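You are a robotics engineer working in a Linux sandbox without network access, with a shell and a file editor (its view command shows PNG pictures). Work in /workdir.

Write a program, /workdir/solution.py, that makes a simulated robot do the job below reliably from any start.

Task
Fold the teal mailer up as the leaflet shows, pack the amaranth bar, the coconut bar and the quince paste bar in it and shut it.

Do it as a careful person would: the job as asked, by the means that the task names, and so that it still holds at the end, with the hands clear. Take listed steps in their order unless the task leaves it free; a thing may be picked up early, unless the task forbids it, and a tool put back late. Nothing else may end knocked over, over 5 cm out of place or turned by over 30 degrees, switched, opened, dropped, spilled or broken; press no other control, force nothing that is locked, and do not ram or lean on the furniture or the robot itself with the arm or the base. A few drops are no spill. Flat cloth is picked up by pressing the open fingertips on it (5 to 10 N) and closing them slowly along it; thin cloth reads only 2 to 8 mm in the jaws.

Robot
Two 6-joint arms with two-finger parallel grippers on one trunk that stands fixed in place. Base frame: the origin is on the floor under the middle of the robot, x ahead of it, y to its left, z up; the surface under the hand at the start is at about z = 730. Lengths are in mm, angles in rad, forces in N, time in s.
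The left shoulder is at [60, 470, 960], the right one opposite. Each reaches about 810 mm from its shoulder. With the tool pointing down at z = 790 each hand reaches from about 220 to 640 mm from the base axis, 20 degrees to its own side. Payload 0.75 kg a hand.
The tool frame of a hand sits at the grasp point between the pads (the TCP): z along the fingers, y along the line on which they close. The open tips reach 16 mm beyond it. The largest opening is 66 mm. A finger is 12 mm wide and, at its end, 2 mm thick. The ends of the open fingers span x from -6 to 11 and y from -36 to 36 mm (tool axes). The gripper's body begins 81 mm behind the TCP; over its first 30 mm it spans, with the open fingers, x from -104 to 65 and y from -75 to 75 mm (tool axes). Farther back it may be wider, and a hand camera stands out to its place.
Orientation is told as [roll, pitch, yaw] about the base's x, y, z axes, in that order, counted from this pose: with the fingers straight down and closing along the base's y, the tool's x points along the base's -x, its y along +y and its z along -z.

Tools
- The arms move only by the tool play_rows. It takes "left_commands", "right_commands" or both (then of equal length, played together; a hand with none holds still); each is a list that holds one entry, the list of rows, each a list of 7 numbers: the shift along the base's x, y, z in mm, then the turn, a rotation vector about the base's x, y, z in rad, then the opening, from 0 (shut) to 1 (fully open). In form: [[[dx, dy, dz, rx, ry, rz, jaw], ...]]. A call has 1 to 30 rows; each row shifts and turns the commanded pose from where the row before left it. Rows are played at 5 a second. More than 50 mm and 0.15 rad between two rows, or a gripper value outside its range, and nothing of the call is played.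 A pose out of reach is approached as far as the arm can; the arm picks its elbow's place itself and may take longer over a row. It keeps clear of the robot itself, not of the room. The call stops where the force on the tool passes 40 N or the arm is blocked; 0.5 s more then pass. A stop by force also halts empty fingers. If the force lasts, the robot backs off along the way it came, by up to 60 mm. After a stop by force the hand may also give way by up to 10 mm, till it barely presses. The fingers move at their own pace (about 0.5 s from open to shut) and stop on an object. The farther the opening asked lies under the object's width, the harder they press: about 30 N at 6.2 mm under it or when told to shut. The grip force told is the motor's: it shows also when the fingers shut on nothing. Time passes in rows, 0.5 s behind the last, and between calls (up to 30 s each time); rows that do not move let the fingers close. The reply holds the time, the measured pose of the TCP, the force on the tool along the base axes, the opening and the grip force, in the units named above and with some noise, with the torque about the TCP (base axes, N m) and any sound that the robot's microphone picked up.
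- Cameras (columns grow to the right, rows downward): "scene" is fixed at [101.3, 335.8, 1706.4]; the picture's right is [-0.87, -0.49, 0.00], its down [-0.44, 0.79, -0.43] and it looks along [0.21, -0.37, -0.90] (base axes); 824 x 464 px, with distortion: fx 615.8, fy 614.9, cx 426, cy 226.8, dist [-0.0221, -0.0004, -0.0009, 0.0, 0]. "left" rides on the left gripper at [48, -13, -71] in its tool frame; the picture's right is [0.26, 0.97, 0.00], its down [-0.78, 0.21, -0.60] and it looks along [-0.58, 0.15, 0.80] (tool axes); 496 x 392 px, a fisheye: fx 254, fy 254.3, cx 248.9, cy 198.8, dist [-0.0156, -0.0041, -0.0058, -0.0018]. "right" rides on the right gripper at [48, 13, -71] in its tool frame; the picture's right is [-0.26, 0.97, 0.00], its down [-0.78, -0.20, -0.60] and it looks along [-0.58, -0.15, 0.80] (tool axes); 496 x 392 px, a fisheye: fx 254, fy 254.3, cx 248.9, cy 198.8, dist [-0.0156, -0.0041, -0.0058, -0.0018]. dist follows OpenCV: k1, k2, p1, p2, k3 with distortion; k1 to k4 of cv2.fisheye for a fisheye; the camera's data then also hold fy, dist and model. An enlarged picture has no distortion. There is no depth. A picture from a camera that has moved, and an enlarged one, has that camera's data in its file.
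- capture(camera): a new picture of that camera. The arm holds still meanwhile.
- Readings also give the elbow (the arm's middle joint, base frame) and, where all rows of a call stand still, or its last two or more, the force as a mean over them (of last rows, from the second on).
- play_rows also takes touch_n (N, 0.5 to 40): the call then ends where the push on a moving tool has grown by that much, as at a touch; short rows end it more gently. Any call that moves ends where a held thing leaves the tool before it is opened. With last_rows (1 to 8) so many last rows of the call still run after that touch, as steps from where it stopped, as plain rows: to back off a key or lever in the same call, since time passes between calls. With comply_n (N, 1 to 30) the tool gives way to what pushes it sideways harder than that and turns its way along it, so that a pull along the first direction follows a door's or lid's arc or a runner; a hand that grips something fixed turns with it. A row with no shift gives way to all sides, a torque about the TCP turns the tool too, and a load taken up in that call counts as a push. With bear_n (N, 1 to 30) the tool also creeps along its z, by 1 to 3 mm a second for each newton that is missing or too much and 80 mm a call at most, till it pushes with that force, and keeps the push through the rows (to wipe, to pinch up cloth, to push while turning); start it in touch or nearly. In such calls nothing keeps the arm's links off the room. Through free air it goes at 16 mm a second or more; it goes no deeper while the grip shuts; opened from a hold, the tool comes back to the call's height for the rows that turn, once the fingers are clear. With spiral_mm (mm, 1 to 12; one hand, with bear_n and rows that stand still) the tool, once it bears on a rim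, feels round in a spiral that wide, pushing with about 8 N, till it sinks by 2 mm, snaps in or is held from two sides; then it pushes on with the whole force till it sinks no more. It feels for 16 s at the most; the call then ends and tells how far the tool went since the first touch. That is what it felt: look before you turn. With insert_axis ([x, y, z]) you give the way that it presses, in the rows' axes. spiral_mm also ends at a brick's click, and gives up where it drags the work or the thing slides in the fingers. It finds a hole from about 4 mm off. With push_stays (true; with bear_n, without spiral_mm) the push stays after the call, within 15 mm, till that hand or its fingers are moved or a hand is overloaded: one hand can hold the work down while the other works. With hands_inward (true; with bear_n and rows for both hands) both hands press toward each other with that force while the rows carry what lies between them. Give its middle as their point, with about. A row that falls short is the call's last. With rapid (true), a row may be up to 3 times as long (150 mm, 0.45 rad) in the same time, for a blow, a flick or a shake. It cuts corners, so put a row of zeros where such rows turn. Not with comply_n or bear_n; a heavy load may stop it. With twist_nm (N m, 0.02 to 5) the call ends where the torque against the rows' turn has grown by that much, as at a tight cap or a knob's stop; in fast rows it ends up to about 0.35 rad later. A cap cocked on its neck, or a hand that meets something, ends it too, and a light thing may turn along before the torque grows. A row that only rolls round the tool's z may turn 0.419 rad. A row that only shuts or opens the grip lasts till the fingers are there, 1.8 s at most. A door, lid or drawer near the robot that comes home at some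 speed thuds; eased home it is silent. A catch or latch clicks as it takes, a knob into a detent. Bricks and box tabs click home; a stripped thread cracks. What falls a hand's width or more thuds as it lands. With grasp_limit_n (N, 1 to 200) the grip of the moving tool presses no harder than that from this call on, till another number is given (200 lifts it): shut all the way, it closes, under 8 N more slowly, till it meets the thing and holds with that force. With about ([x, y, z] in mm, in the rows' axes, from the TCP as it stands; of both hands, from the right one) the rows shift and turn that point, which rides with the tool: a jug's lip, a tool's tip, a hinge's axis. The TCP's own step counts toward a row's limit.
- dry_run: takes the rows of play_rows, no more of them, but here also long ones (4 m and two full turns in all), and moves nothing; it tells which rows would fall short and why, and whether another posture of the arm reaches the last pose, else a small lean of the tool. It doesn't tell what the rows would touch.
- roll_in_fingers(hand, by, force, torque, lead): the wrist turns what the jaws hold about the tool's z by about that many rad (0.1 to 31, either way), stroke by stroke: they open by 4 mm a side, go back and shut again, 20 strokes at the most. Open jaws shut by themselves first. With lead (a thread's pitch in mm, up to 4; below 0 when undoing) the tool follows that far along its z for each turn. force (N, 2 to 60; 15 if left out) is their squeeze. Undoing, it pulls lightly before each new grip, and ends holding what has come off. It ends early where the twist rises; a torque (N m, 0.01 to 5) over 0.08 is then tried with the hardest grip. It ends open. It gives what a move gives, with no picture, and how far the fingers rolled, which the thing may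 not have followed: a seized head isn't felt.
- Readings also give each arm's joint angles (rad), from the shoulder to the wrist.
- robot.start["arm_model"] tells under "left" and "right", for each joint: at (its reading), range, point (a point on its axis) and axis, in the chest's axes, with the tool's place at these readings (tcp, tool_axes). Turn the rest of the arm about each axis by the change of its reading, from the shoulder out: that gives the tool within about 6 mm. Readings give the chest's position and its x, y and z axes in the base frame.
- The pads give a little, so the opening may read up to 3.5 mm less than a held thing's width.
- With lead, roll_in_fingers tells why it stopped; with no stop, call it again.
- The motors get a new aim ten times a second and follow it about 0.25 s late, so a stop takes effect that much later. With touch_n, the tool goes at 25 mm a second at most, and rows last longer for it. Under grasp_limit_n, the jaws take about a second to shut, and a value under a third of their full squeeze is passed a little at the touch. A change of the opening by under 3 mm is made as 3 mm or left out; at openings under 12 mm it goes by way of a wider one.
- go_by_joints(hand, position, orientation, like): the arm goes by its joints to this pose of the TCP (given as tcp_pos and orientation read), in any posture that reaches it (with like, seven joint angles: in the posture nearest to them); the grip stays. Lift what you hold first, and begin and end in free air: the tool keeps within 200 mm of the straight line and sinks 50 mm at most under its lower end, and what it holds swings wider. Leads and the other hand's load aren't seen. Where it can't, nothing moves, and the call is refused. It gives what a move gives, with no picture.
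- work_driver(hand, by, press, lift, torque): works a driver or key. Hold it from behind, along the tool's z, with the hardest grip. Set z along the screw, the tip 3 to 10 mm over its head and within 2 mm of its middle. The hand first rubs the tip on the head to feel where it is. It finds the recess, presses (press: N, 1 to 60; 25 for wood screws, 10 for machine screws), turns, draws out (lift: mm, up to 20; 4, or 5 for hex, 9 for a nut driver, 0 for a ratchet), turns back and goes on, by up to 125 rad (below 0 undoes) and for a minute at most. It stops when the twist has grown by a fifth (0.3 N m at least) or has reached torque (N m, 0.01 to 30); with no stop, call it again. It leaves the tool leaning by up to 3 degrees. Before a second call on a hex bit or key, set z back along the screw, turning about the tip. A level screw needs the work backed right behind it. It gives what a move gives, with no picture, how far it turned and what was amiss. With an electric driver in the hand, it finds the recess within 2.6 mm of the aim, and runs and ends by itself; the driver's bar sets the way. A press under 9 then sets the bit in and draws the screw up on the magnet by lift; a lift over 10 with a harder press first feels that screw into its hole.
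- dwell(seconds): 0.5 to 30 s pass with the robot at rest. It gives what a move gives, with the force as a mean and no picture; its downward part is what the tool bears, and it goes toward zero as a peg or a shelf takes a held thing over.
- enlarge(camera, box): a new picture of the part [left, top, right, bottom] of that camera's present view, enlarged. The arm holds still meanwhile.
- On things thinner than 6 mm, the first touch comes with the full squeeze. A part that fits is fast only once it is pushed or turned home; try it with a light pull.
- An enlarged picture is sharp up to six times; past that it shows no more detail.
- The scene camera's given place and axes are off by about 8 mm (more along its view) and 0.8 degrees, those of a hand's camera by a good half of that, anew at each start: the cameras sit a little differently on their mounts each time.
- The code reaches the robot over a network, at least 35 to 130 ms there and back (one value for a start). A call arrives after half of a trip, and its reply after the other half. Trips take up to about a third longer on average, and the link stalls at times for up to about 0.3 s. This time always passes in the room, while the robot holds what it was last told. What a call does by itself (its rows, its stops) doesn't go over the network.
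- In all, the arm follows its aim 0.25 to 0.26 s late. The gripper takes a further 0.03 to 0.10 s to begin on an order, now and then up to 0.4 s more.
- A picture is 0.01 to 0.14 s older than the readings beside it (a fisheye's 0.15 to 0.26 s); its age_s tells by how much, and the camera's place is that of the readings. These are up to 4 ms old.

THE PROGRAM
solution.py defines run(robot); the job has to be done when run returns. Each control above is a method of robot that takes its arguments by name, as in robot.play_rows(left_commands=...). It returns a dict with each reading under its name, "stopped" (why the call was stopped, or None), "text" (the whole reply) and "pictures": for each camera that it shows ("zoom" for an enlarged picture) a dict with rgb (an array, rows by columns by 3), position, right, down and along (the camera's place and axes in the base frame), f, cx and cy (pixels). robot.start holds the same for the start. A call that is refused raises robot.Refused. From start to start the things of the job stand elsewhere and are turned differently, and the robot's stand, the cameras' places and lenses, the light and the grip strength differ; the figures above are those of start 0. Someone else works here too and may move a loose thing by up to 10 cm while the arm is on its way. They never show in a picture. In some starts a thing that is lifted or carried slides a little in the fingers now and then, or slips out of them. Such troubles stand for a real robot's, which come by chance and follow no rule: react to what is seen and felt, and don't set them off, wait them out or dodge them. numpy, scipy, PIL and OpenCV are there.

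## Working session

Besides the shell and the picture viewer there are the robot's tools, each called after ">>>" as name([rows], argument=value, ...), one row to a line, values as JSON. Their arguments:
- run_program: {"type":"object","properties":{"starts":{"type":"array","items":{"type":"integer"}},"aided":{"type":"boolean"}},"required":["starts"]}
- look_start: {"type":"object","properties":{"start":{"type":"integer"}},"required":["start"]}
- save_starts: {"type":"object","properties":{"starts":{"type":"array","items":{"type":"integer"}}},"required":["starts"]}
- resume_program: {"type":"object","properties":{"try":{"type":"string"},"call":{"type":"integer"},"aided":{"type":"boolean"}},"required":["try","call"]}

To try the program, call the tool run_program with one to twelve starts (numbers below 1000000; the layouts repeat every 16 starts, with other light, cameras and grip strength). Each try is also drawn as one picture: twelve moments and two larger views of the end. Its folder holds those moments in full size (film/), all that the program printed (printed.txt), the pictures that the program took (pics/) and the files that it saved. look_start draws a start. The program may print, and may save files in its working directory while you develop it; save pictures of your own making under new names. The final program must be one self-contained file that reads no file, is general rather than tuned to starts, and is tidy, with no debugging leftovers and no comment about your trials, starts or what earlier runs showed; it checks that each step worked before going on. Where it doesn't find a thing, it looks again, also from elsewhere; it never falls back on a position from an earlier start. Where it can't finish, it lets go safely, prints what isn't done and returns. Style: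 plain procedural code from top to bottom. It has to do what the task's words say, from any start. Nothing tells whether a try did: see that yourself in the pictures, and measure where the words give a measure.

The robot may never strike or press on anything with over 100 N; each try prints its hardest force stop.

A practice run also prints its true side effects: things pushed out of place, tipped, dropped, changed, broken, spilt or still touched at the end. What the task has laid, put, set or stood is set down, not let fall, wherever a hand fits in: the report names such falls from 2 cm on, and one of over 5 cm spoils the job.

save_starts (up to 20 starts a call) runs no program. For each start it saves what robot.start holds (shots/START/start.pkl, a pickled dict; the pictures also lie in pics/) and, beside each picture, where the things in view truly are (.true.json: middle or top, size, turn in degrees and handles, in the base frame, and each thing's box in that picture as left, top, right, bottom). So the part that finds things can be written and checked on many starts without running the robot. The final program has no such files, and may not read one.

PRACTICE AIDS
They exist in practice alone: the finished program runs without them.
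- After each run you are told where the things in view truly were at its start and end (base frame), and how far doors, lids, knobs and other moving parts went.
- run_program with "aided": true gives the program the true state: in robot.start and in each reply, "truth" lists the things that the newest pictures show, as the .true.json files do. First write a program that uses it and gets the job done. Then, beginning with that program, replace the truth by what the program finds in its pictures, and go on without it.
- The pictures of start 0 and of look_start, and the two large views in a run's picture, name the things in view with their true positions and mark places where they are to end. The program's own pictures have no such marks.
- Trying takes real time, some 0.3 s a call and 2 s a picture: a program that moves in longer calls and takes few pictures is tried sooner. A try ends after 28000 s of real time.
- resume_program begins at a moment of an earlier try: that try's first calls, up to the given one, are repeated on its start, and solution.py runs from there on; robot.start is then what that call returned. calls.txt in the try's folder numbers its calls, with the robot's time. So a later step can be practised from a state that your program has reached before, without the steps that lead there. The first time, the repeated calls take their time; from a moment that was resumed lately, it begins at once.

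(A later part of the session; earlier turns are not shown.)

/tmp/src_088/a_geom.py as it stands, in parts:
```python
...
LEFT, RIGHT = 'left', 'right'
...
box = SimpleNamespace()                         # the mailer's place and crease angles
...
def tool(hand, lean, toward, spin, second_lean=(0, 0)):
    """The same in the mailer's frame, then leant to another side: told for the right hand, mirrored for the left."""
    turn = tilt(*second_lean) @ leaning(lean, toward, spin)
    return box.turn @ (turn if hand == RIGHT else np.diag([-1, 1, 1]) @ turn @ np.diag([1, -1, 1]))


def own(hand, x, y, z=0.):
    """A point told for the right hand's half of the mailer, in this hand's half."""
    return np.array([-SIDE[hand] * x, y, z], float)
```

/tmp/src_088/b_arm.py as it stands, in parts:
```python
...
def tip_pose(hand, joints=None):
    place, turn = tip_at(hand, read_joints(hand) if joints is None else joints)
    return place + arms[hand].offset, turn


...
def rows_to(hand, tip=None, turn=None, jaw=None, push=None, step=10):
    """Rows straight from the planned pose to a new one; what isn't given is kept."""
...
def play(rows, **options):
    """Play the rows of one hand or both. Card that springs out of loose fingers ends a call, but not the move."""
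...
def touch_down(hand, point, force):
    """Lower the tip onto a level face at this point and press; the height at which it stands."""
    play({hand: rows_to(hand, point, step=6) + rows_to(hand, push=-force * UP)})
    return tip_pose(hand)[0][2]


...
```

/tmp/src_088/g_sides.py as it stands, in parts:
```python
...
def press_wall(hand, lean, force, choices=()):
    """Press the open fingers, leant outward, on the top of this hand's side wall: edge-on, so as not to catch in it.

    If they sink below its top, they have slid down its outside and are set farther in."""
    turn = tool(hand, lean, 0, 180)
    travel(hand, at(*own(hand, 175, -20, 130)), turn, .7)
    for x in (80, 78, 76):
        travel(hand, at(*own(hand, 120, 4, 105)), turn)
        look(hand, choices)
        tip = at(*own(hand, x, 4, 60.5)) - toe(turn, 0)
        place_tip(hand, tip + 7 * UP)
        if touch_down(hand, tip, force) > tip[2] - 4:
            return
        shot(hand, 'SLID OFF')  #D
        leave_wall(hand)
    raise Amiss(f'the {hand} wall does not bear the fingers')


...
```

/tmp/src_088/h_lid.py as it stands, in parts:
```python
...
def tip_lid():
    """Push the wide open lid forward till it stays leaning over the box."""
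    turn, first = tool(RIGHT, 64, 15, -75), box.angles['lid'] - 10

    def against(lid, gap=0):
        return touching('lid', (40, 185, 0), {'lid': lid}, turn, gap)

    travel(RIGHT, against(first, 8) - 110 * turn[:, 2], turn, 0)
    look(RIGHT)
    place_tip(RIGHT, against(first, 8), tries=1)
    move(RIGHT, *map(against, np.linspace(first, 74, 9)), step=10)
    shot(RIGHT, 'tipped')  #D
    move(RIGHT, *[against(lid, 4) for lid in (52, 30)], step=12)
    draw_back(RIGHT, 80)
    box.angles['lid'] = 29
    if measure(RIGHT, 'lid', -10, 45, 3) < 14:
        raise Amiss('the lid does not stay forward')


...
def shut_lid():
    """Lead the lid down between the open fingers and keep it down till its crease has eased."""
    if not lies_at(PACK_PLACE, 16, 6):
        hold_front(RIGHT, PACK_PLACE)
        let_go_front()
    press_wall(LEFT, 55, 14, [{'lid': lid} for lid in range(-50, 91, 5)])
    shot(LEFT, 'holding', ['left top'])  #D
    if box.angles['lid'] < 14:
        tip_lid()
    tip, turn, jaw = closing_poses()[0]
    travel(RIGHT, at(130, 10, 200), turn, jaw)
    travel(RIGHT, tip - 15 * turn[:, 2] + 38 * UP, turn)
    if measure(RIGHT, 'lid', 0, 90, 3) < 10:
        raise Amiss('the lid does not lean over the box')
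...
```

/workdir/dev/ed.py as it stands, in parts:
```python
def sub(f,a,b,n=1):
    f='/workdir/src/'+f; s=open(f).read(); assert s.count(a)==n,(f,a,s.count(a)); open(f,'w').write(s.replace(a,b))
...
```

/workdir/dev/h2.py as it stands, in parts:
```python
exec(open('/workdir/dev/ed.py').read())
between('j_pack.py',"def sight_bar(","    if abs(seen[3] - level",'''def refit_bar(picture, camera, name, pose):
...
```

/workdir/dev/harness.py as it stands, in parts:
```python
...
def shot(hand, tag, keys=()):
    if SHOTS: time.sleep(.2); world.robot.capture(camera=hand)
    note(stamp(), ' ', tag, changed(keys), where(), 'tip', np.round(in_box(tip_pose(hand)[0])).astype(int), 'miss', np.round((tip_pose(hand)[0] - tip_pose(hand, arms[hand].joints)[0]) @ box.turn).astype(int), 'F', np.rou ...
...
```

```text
truly, parts that move: teal mailer right outer wall turns from 90 (shut) to 0 (open) degrees: -0 at the start, -0 to 90.5 on the way, 89.6 at the end; teal mailer right wall top turns from 90 (shut) to 0 (open) degrees: -0 at the start, -0.5 to 98.6 on the way, 82.2 at the end; teal mailer right back ear turns from 90 (shut) to 0 (open) degrees: 0 at the start, -1.1 to 149.1 on the way, 89.5 at the end; teal mailer right inner wall turns from 90 (shut) to 0 (open) degrees: -0 at the start, -0 to 109.2 on the way, 97.1 at the end; teal mailer right front ear turns from 90 (shut) to 0 (open) degrees: -0 at the start, -8.9 to 142.1 on the way, 89.4 at the end; teal mailer back wall turns from 90 (shut) to 0 (open) degrees: -0 at the start, -0 to 94.3 on the way, 90.5 at the end; teal mailer front wall turns from 90 (shut) to 0 (open) degrees: 0 at the start, 0 to 139.1 on the way, 89.1 at the end; teal mailer right lid wing turns from 90 (shut) to 0 (open) degrees: 0 at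 the start, 0 to 163 on the way, 96.1 at the end

start 223: the program ran to its end; ended at 1200 s after 545 calls; force stops 0; side effects: none; picture: runs/089_start223/film.png
truly, at the start (base frame, mm): teal mailer middle [295.0, -45.0, 731.0], turned -120.0 degrees; amaranth bar middle [446.0, 204.0, 738.0], turned -85.0 degrees; teal mailer inside top [299.0, -47.0, 733.0], turned -120.0 degrees; coconut bar middle [249.0, 225.0, 738.0], turned -98.0 degrees; quince paste bar middle [563.0, 185.0, 738.0], turned 134.0 degrees; teal mailer back wall middle [366.0, -85.0, 731.0], turned to -0.0 degrees (shut 90.0, open 0.0); teal mailer right back ear middle [314.0, -173.0, 731.0], turned to 0.0 degrees (shut 90.0, open 0.0); teal mailer lid middle [435.0, -124.0, 731.0], turned to -0.0 degrees (shut 90.0, open 0.0); teal mailer right outer wall middle [239.0, -143.0, 731.0], turned to -0.0 degrees (shut 90.0, open 0.0); teal mailer right lid wing middle [389.0, -205.0, 731.0], turned to 0.0 degrees (shut 90.0, open 0.0); teal mailer left back ear middle [415.0, 5.0, 731.0], turned to 0.0 degrees (shut 90.0, open 0.0); teal mailer right wall top middle [223.0, -171.0, 731.0], turned to -0.0 degrees (shut 90.0, open 0.0); teal mailer left lid wing middle [481.0, -43.0, 731.0], turned to 0.0 degrees (shut 90.0, open 0.0); teal mailer front wall middle [225.0, -5.0, 731.0], turned to 0.0 degrees (shut 90.0, open 0.0); teal mailer left outer wall middle [351.0, 54.0, 731.0], turned to -0.0 degrees (shut 90.0, open 0.0); teal mailer right front ear middle [175.0, -94.0, 731.0], turned to -0.0 degrees (shut 90.0, open 0.0)
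truly, at the end (base frame, mm): teal mailer middle [375.0, -37.0, 731.0], turned -89.0 degrees; amaranth bar middle [375.0, -44.0, 757.0], turned -89.0 degrees; teal mailer inside top [379.0, -37.0, 733.0], turned -89.0 degrees; coconut bar middle [373.0, -42.0, 773.0], turned -89.0 degrees; quince paste bar middle [373.0, -42.0, 741.0], turned 91.0 degrees; folded t-shirt middle [333.0, -385.0, 761.0], turned -89.0 degrees; folded t-shirt middle [325.0, -393.0, 740.0], turned -91.0 degrees; teal mailer right wall top middle [376.0, -117.0, 791.0], turned to 80.5 degrees (shut 90.0, open 0.0); teal mailer left wall top middle [374.0, 44.0, 791.0], turned to 83.9 degrees (shut 90.0, open 0.0); teal mailer right outer wall middle [376.0, -120.0, 761.0], turned to 89.6 degrees (shut 90.0, open 0.0); teal mailer right front ear middle [347.0, -117.0, 760.0], turned to 89.4 degrees (shut 90.0, open 0.0); teal mailer right inner wall middle [376.0, -113.0, 763.0], turned to 98.7 degrees (shut 90.0, open 0.0); teal mailer right lid wing middle [377.0, -106.0, 767.0], turned to 97.9 degrees (shut 90.0, open 0.0); teal mailer right back ear middle [404.0, -116.0, 759.0], turned to 89.5 degrees (shut 90.0, open 0.0); teal mailer left outer wall middle [374.0, 47.0, 761.0], turned to 89.6 degrees (shut 90.0, open 0.0); teal mailer left front ear middle [344.0, 43.0, 760.0], turned to 89.4 degrees (shut 90.0, open 0.0)
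truly, parts that move: teal mailer back wall turns from 90 (shut) to 0 (open) degrees: -0 at the start, -0 to 94.7 on the way, 90.3 at the end; teal mailer right back ear turns from 90 (shut) to 0 (open) degrees: 0 at the start, -1.2 to 148.2 on the way, 89.5 at the end; teal mailer lid turns from 90 (shut) to 0 (open) degrees: -0 at the start, -81.4 to 91.4 on the way, 91.4 at the end; teal mailer right outer wall turns from 90 (shut) to 0 (open) degrees: -0 at the start, -0 to 90.5 on the way, 89.6 at the end; teal mailer right lid wing turns from 90 (shut) to 0 (open) degrees: 0 at the start, 0 to 163.7 on the way, 97.9 at the end; teal mailer left back ear turns from 90 (shut) to 0 (open) degrees: 0 at the start, -7.4 to 154.5 on the way, 90 at the end; teal mailer right wall top turns from 90 (shut) to 0 (open) degrees: -0 at the start, -0.1 to 98.6 on the way, 80.5 at the end; teal mailer left lid wing turns from 90 (shut) to 0 (open) degrees: 0 at the start, 0 to 156.5 on the way, 93.6 at the end
pack the third bar: the coconut bar has been moved
```

```bash
cd /workdir; cat dev/pic2.py; for s in 214 218; do ls runs/089_start$s/pics | grep png | tail -22 | tr '\n' ' '; echo; done
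```

```text
# usage: pic2.py RUN cols width first last  (file numbers)
import sys,glob
from PIL import Image, ImageDraw
run=sorted(glob.glob(f'/workdir/runs/{sys.argv[1]}*'))[-1]; cols=int(sys.argv[2]); w=int(sys.argv[3])
num=lambda f:int(f.split('/')[-1].split('_')[0])
P=sorted(glob.glob(run+'/pics/*.png'),key=num)
if len(sys.argv)==6 and sys.argv[5].startswith('+'): fs=[f for f in P if num(f)>=int(sys.argv[4])][:int(sys.argv[5])]
else: fs=[f for f in P if str(num(f)) in sys.argv[4:]]
ims=[Image.open(f).convert('RGB') for f in fs]; ims=[i.resize((w,round(i.height*w/i.width)),Image.LANCZOS) for i in ims]
h=max(i.height for i in ims); W=Image.new('RGB',(w*cols,h*((len(ims)+cols-1)//cols)))
for k,(i,f) in enumerate(zip(ims,fs)):
    ImageDraw.Draw(i).text((3,3),f.split('/')[-1][:-4],fill=(255,0,0),font_size=14); W.paste(i,(k%cols*w,k//cols*h))
W.save('/tmp/a.png'); print(W.size)
513_left.png 516_left.png 518_left.png 520_left.png 522_left.png 537_left.png 541_left.png 546_right.png 551_right.png 560_scene.png 561_zoom.png 565_left.png 577_right.png 587_left.png 592_right.png 597_right.png 600_right.png 609_scene.png 610_zoom.png 614_left.png 619_right.png 638_right.png 
557_left.png 571_left.png 575_left.png 578_left.png 580_left.png 582_left.png 584_left.png 597_left.png 599_left.png 601_left.png 603_left.png 617_left.png 621_left.png 626_right.png 631_right.png 634_right.png 653_right.png 661_scene.png 662_zoom.png 666_left.png 672_right.png 684_right.png 
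```

```bash
cd /workdir; python3 dev/pic2.py 089_start214 4 400 537 541 546 551 561 565 577 587 592 597 600 610 614 619 638; cp /tmp/a.png /tmp/b.png; python3 dev/pic2.py 089_start218 4 400 617 621 631 634 653 662 666 684; sed -n '485,600p' runs/089_start214/calls.txt | awk '{printf "%s:%s:%s ", $1,$2,substr($4,1,4)}'
```

```text
(1600, 1264)
(1600, 632)
485:1036.5:capt 486:1039.7:play 487:1045.9:play 488:1046.9:play 489:1047.2:capt 490:1050.3:play 491:1051.3:play 492:1053.1:play 493:1055.5:play 494:1055.8:capt 495:1058.3:play 496:1064.1:play 497:1065.9:play 498:1067.5:play 499:1067.9:capt 500:1077.0:go_b 501:1077.8:go_b 502:1079.5:play 503:1082.7:play 504:1087.9:play 505:1094.5:play 506:1095.3:play 507:1095.4:capt 508:1100.2:enla 509:1101.1:play 510:1109.5:play 511:1110.7:play 512:1111.0:capt 513:1112.7:play 514:1114.1:play 515:1114.9:play 516:1117.3:play 517:1118.5:play 518:1119.7:play 519:1121.0:play 520:1122.8:play 521:1125.0:play 522:1128.8:play 523:1130.0:play 524:1130.3:capt 525:1132.0:play 526:1133.3:play 527:1134.5:play 528:1135.7:play 529:1137.1:play 530:1138.9:play 531:1140.9:play 532:1144.3:play 533:1145.3:play 534:1145.6:capt 535:1148.5:play 536:1150.2:play 537:1155.3:play 538:1155.6:capt 539:1158.0:play 540:1163.6:play 541:1165.4:play 542:1167.0:play 543:1167.3:capt 544:1178.5:play 545:1179.7:play 546:1180.0:capt 547:1185.8:go_b 548:1186.6:go_b 549:1188.5:play 550:1191.7:play 551:1198.3:play 552:1202.8:play 553:1209.6:play 554:1210.4:play 555:1210.4:capt 556:1215.3:enla 557:1216.2:play 558:1225.9:play 559:1226.8:play 560:1227.2:capt 561:1230.0:play 562:1231.8:play 563:1235.0:play 564:1236.3:play 565:1236.7:capt 566:1244.1:play 567:1245.9:play 568:1247.5:play 569:1249.1:play 570:1250.7:play 571:1252.3:play 572:1253.7:play 573:1256.3:play 574:1257.5:play 575:1258.5:play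 576:1259.5:play 577:1260.9:play 578:1263.3:play 579:1293.9:dwel 580:1294.8:play 581:1296.5:play 582:1297.8:play 583:1298.2:capt 584:1304.4:play 
```

View /tmp/b.png

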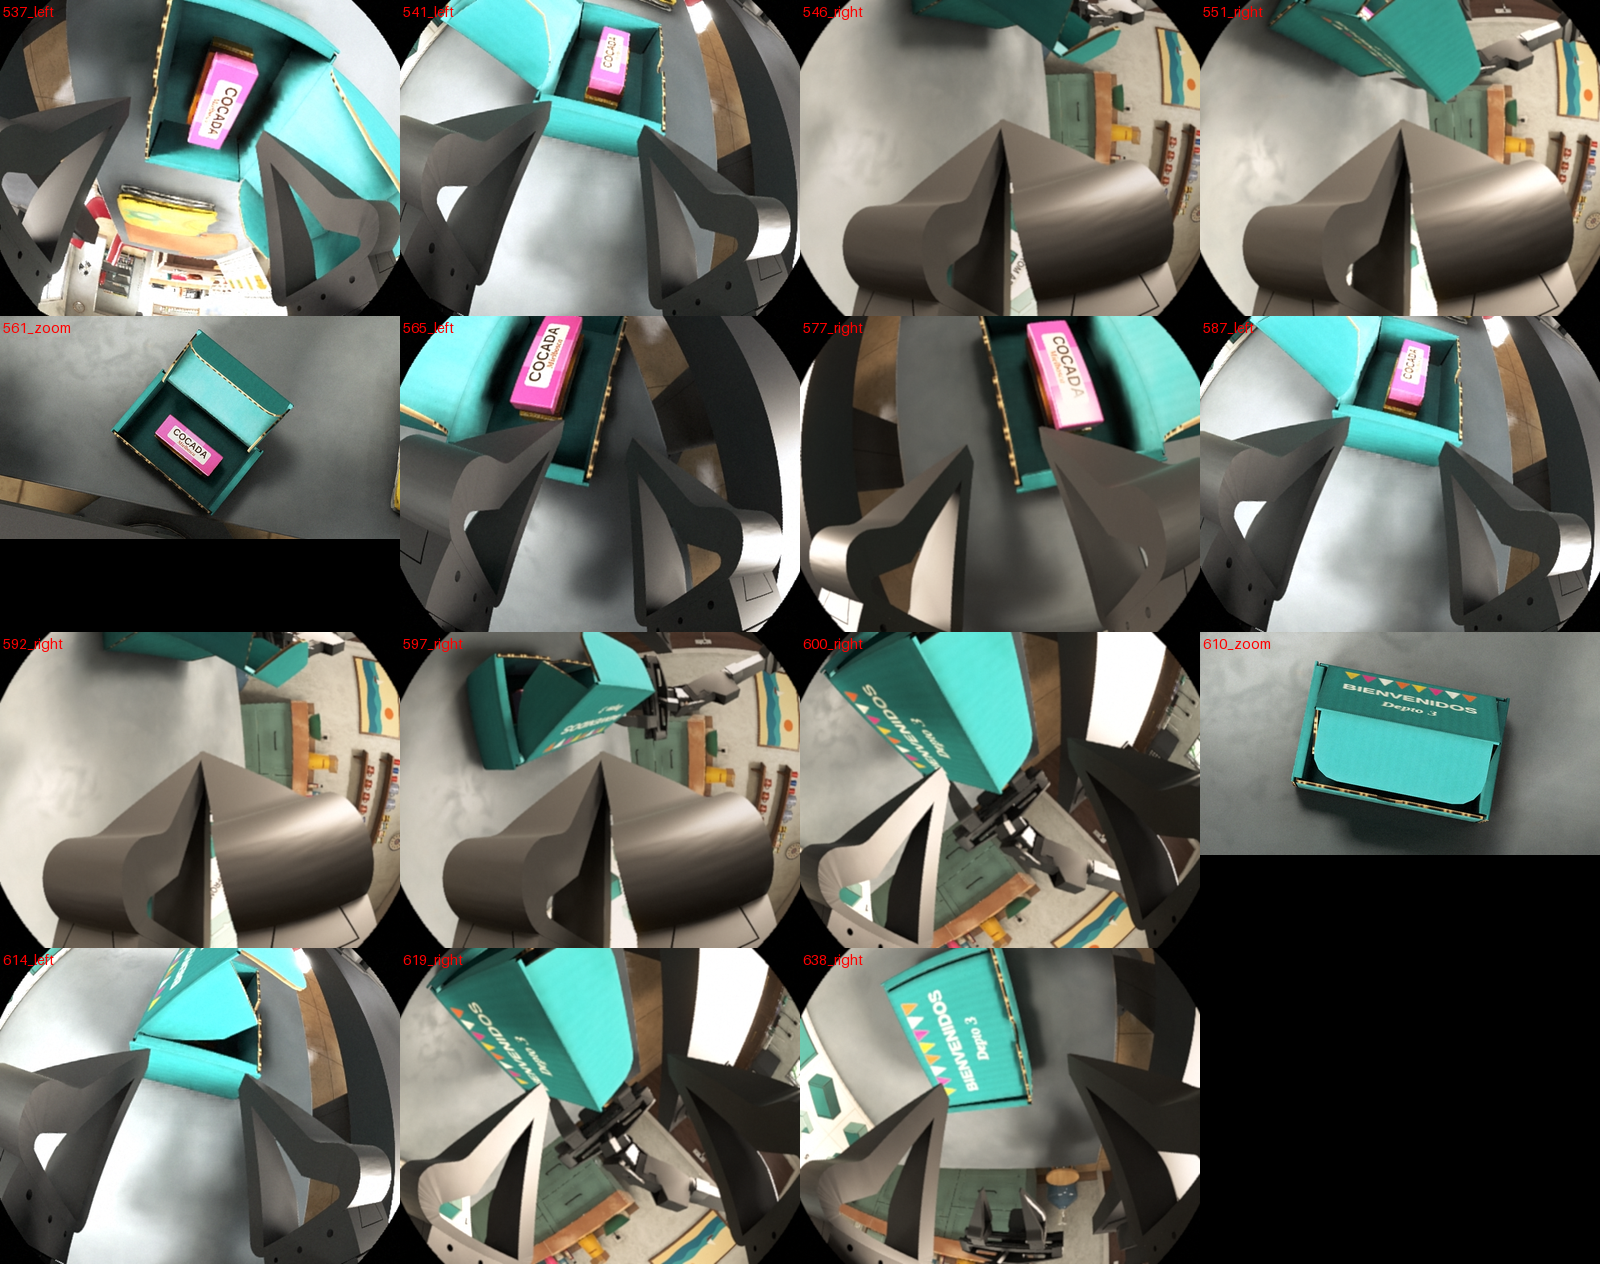

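View /tmp/a.png

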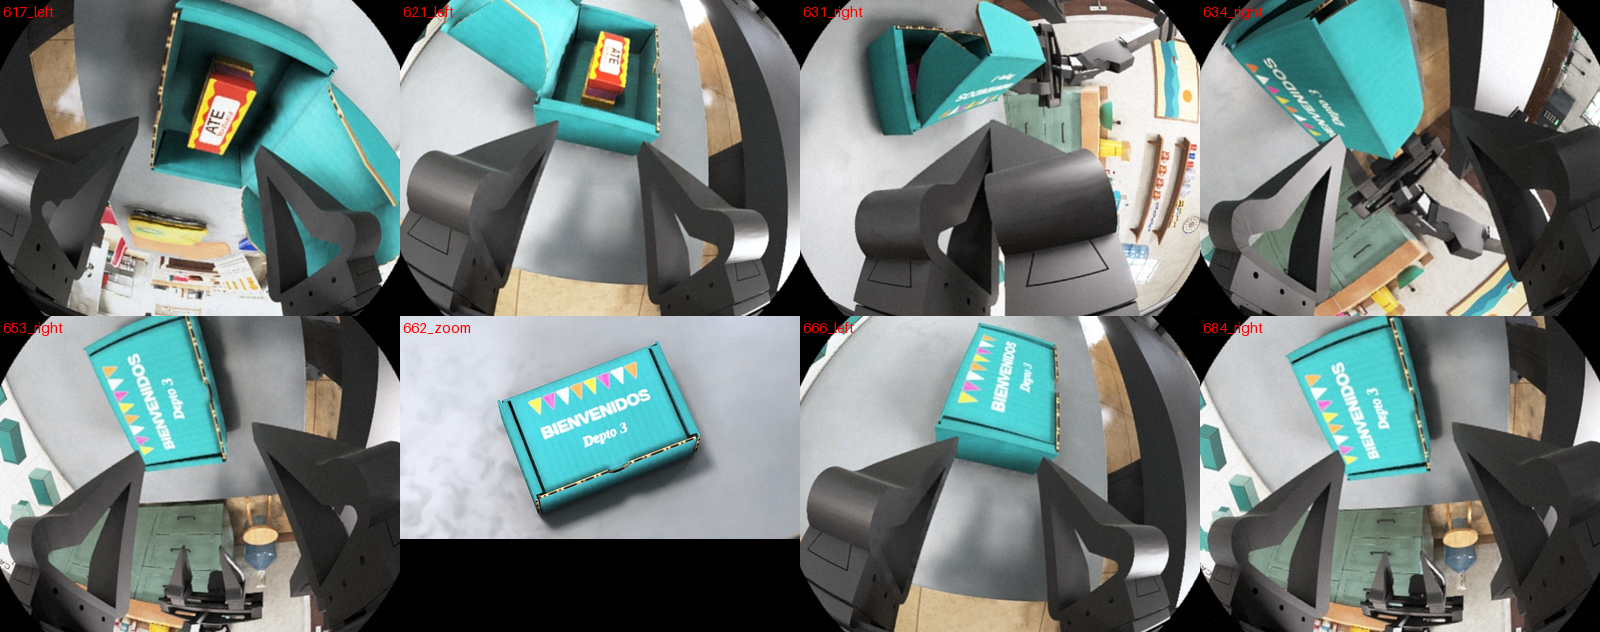

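```bash
cd /workdir; cat > /tmp/e1.py <<'EOF'
exec(open('/workdir/dev/ed.py').read())
sub('g_sides.py', '''    If they sink below its top, they have slid down its outside and are set farther in."""
    turn = tool(hand, lean, 0, 180)
''', '''    The top slopes outward, so the push leans inward. Fingers that still slide down its outside are set farther in."""
    turn, push = tool(hand, lean, 0, 180), force * box.turn @ own(hand, -.2, 0, -1)
''')
sub('g_sides.py', '''        if touch_down(hand, tip, force) > tip[2] - 4:
''', '''        shot(hand, 'over')  #D
        play({hand: rows_to(hand, tip, step=6) + rows_to(hand, push=push)})
        if tip_pose(hand)[0][2] > tip[2] - 4:
''')
sub('h_lid.py', '''press_wall(LEFT, 55, 14,''', '''press_wall(LEFT, 55, 16,''')
sub('h_lid.py', '''    shot(RIGHT, 'tipped')  #D
''', '''    shot(RIGHT, 'tipped')  #D
    shot(LEFT, 'holding', ['left top'])  #D
''')
EOF
python3 /tmp/e1.py; sh dev/mk.sh g6; grep -n "def crease_tuck" -A32 src/f_fold.py
```

```text
123:def crease_tuck():
124-    """Crease the tuck flap to just under square: so it will press on the front wall and hold the lid shut."""
125-    slide_to(TUCK_PLACE, FLAT_SPOTS)
126-    hold(LEFT, (-14, 133), tool(LEFT, 34, -20, -120), 16)
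127-    turn, edge = tool(RIGHT, 28, 0, 180, (8, 90)), np.array([42, 262.9, -HALF_CARD])
128-    crease_flap('tuck', edge, lambda angle: turn, (edge - (19, 0, 0), 44, 9), 138, .5, 74)
129-    lift(LEFT, 40)
130-
131-
132-def lift_back():
133-    """Bend the back wall so far that the lid's end stays off the table."""
134-    slide_to(TUCK_PLACE, SIDE_SPOTS + [(0, 0)])
135-    hold(LEFT, (25, -4), tool(LEFT, 25, 0, -150), 14)
136-    turn, edge = tool(RIGHT, 25, 0, 180, (18, 90)), np.array([30, 211.4, -HALF_CARD])
137-    travel(RIGHT, on_panel('lid', edge) + box.turn @ [0, 26, 68] - toe(turn, 1), turn, 1)
138-    look(RIGHT)
139-    if box.angles.get('back', 0) < 4:
140-        prise(RIGHT, ['back'], 'lid', edge, 38, 4)
141-        box.angles['back'] = 7
142-    first = survey_edge('lid', edge, 20, 68, 'back', 0, 30, 2)
143-    move(RIGHT, beside(RIGHT, 'lid', edge, 0, 18), beside(RIGHT, 'lid', edge, 18, 14), step=14)
144-    angles = np.interp(range(9), [0, 4, 8], [first, first + 20, 70])
145-    swing(RIGHT, 'lid', edge, [{'back': angle, 'lid': min(10, angle - first)} for angle in angles], 18, 1.5, 14)
146-    shot(RIGHT, 'bent')  #D
147-    swing(RIGHT, 'lid', edge, [{'back': angle} for angle in (60, 50, 42)], 18, 0, 25)
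148-    lift(RIGHT, 50)
149-    box.angles['back'] = 26
150-    if measure(RIGHT, 'back', 0, 50, 2) < 17:
151-        raise Amiss('the back wall has not come up')
152-    lift(LEFT, 70)
153-    stand_aside()
154-
155-
```

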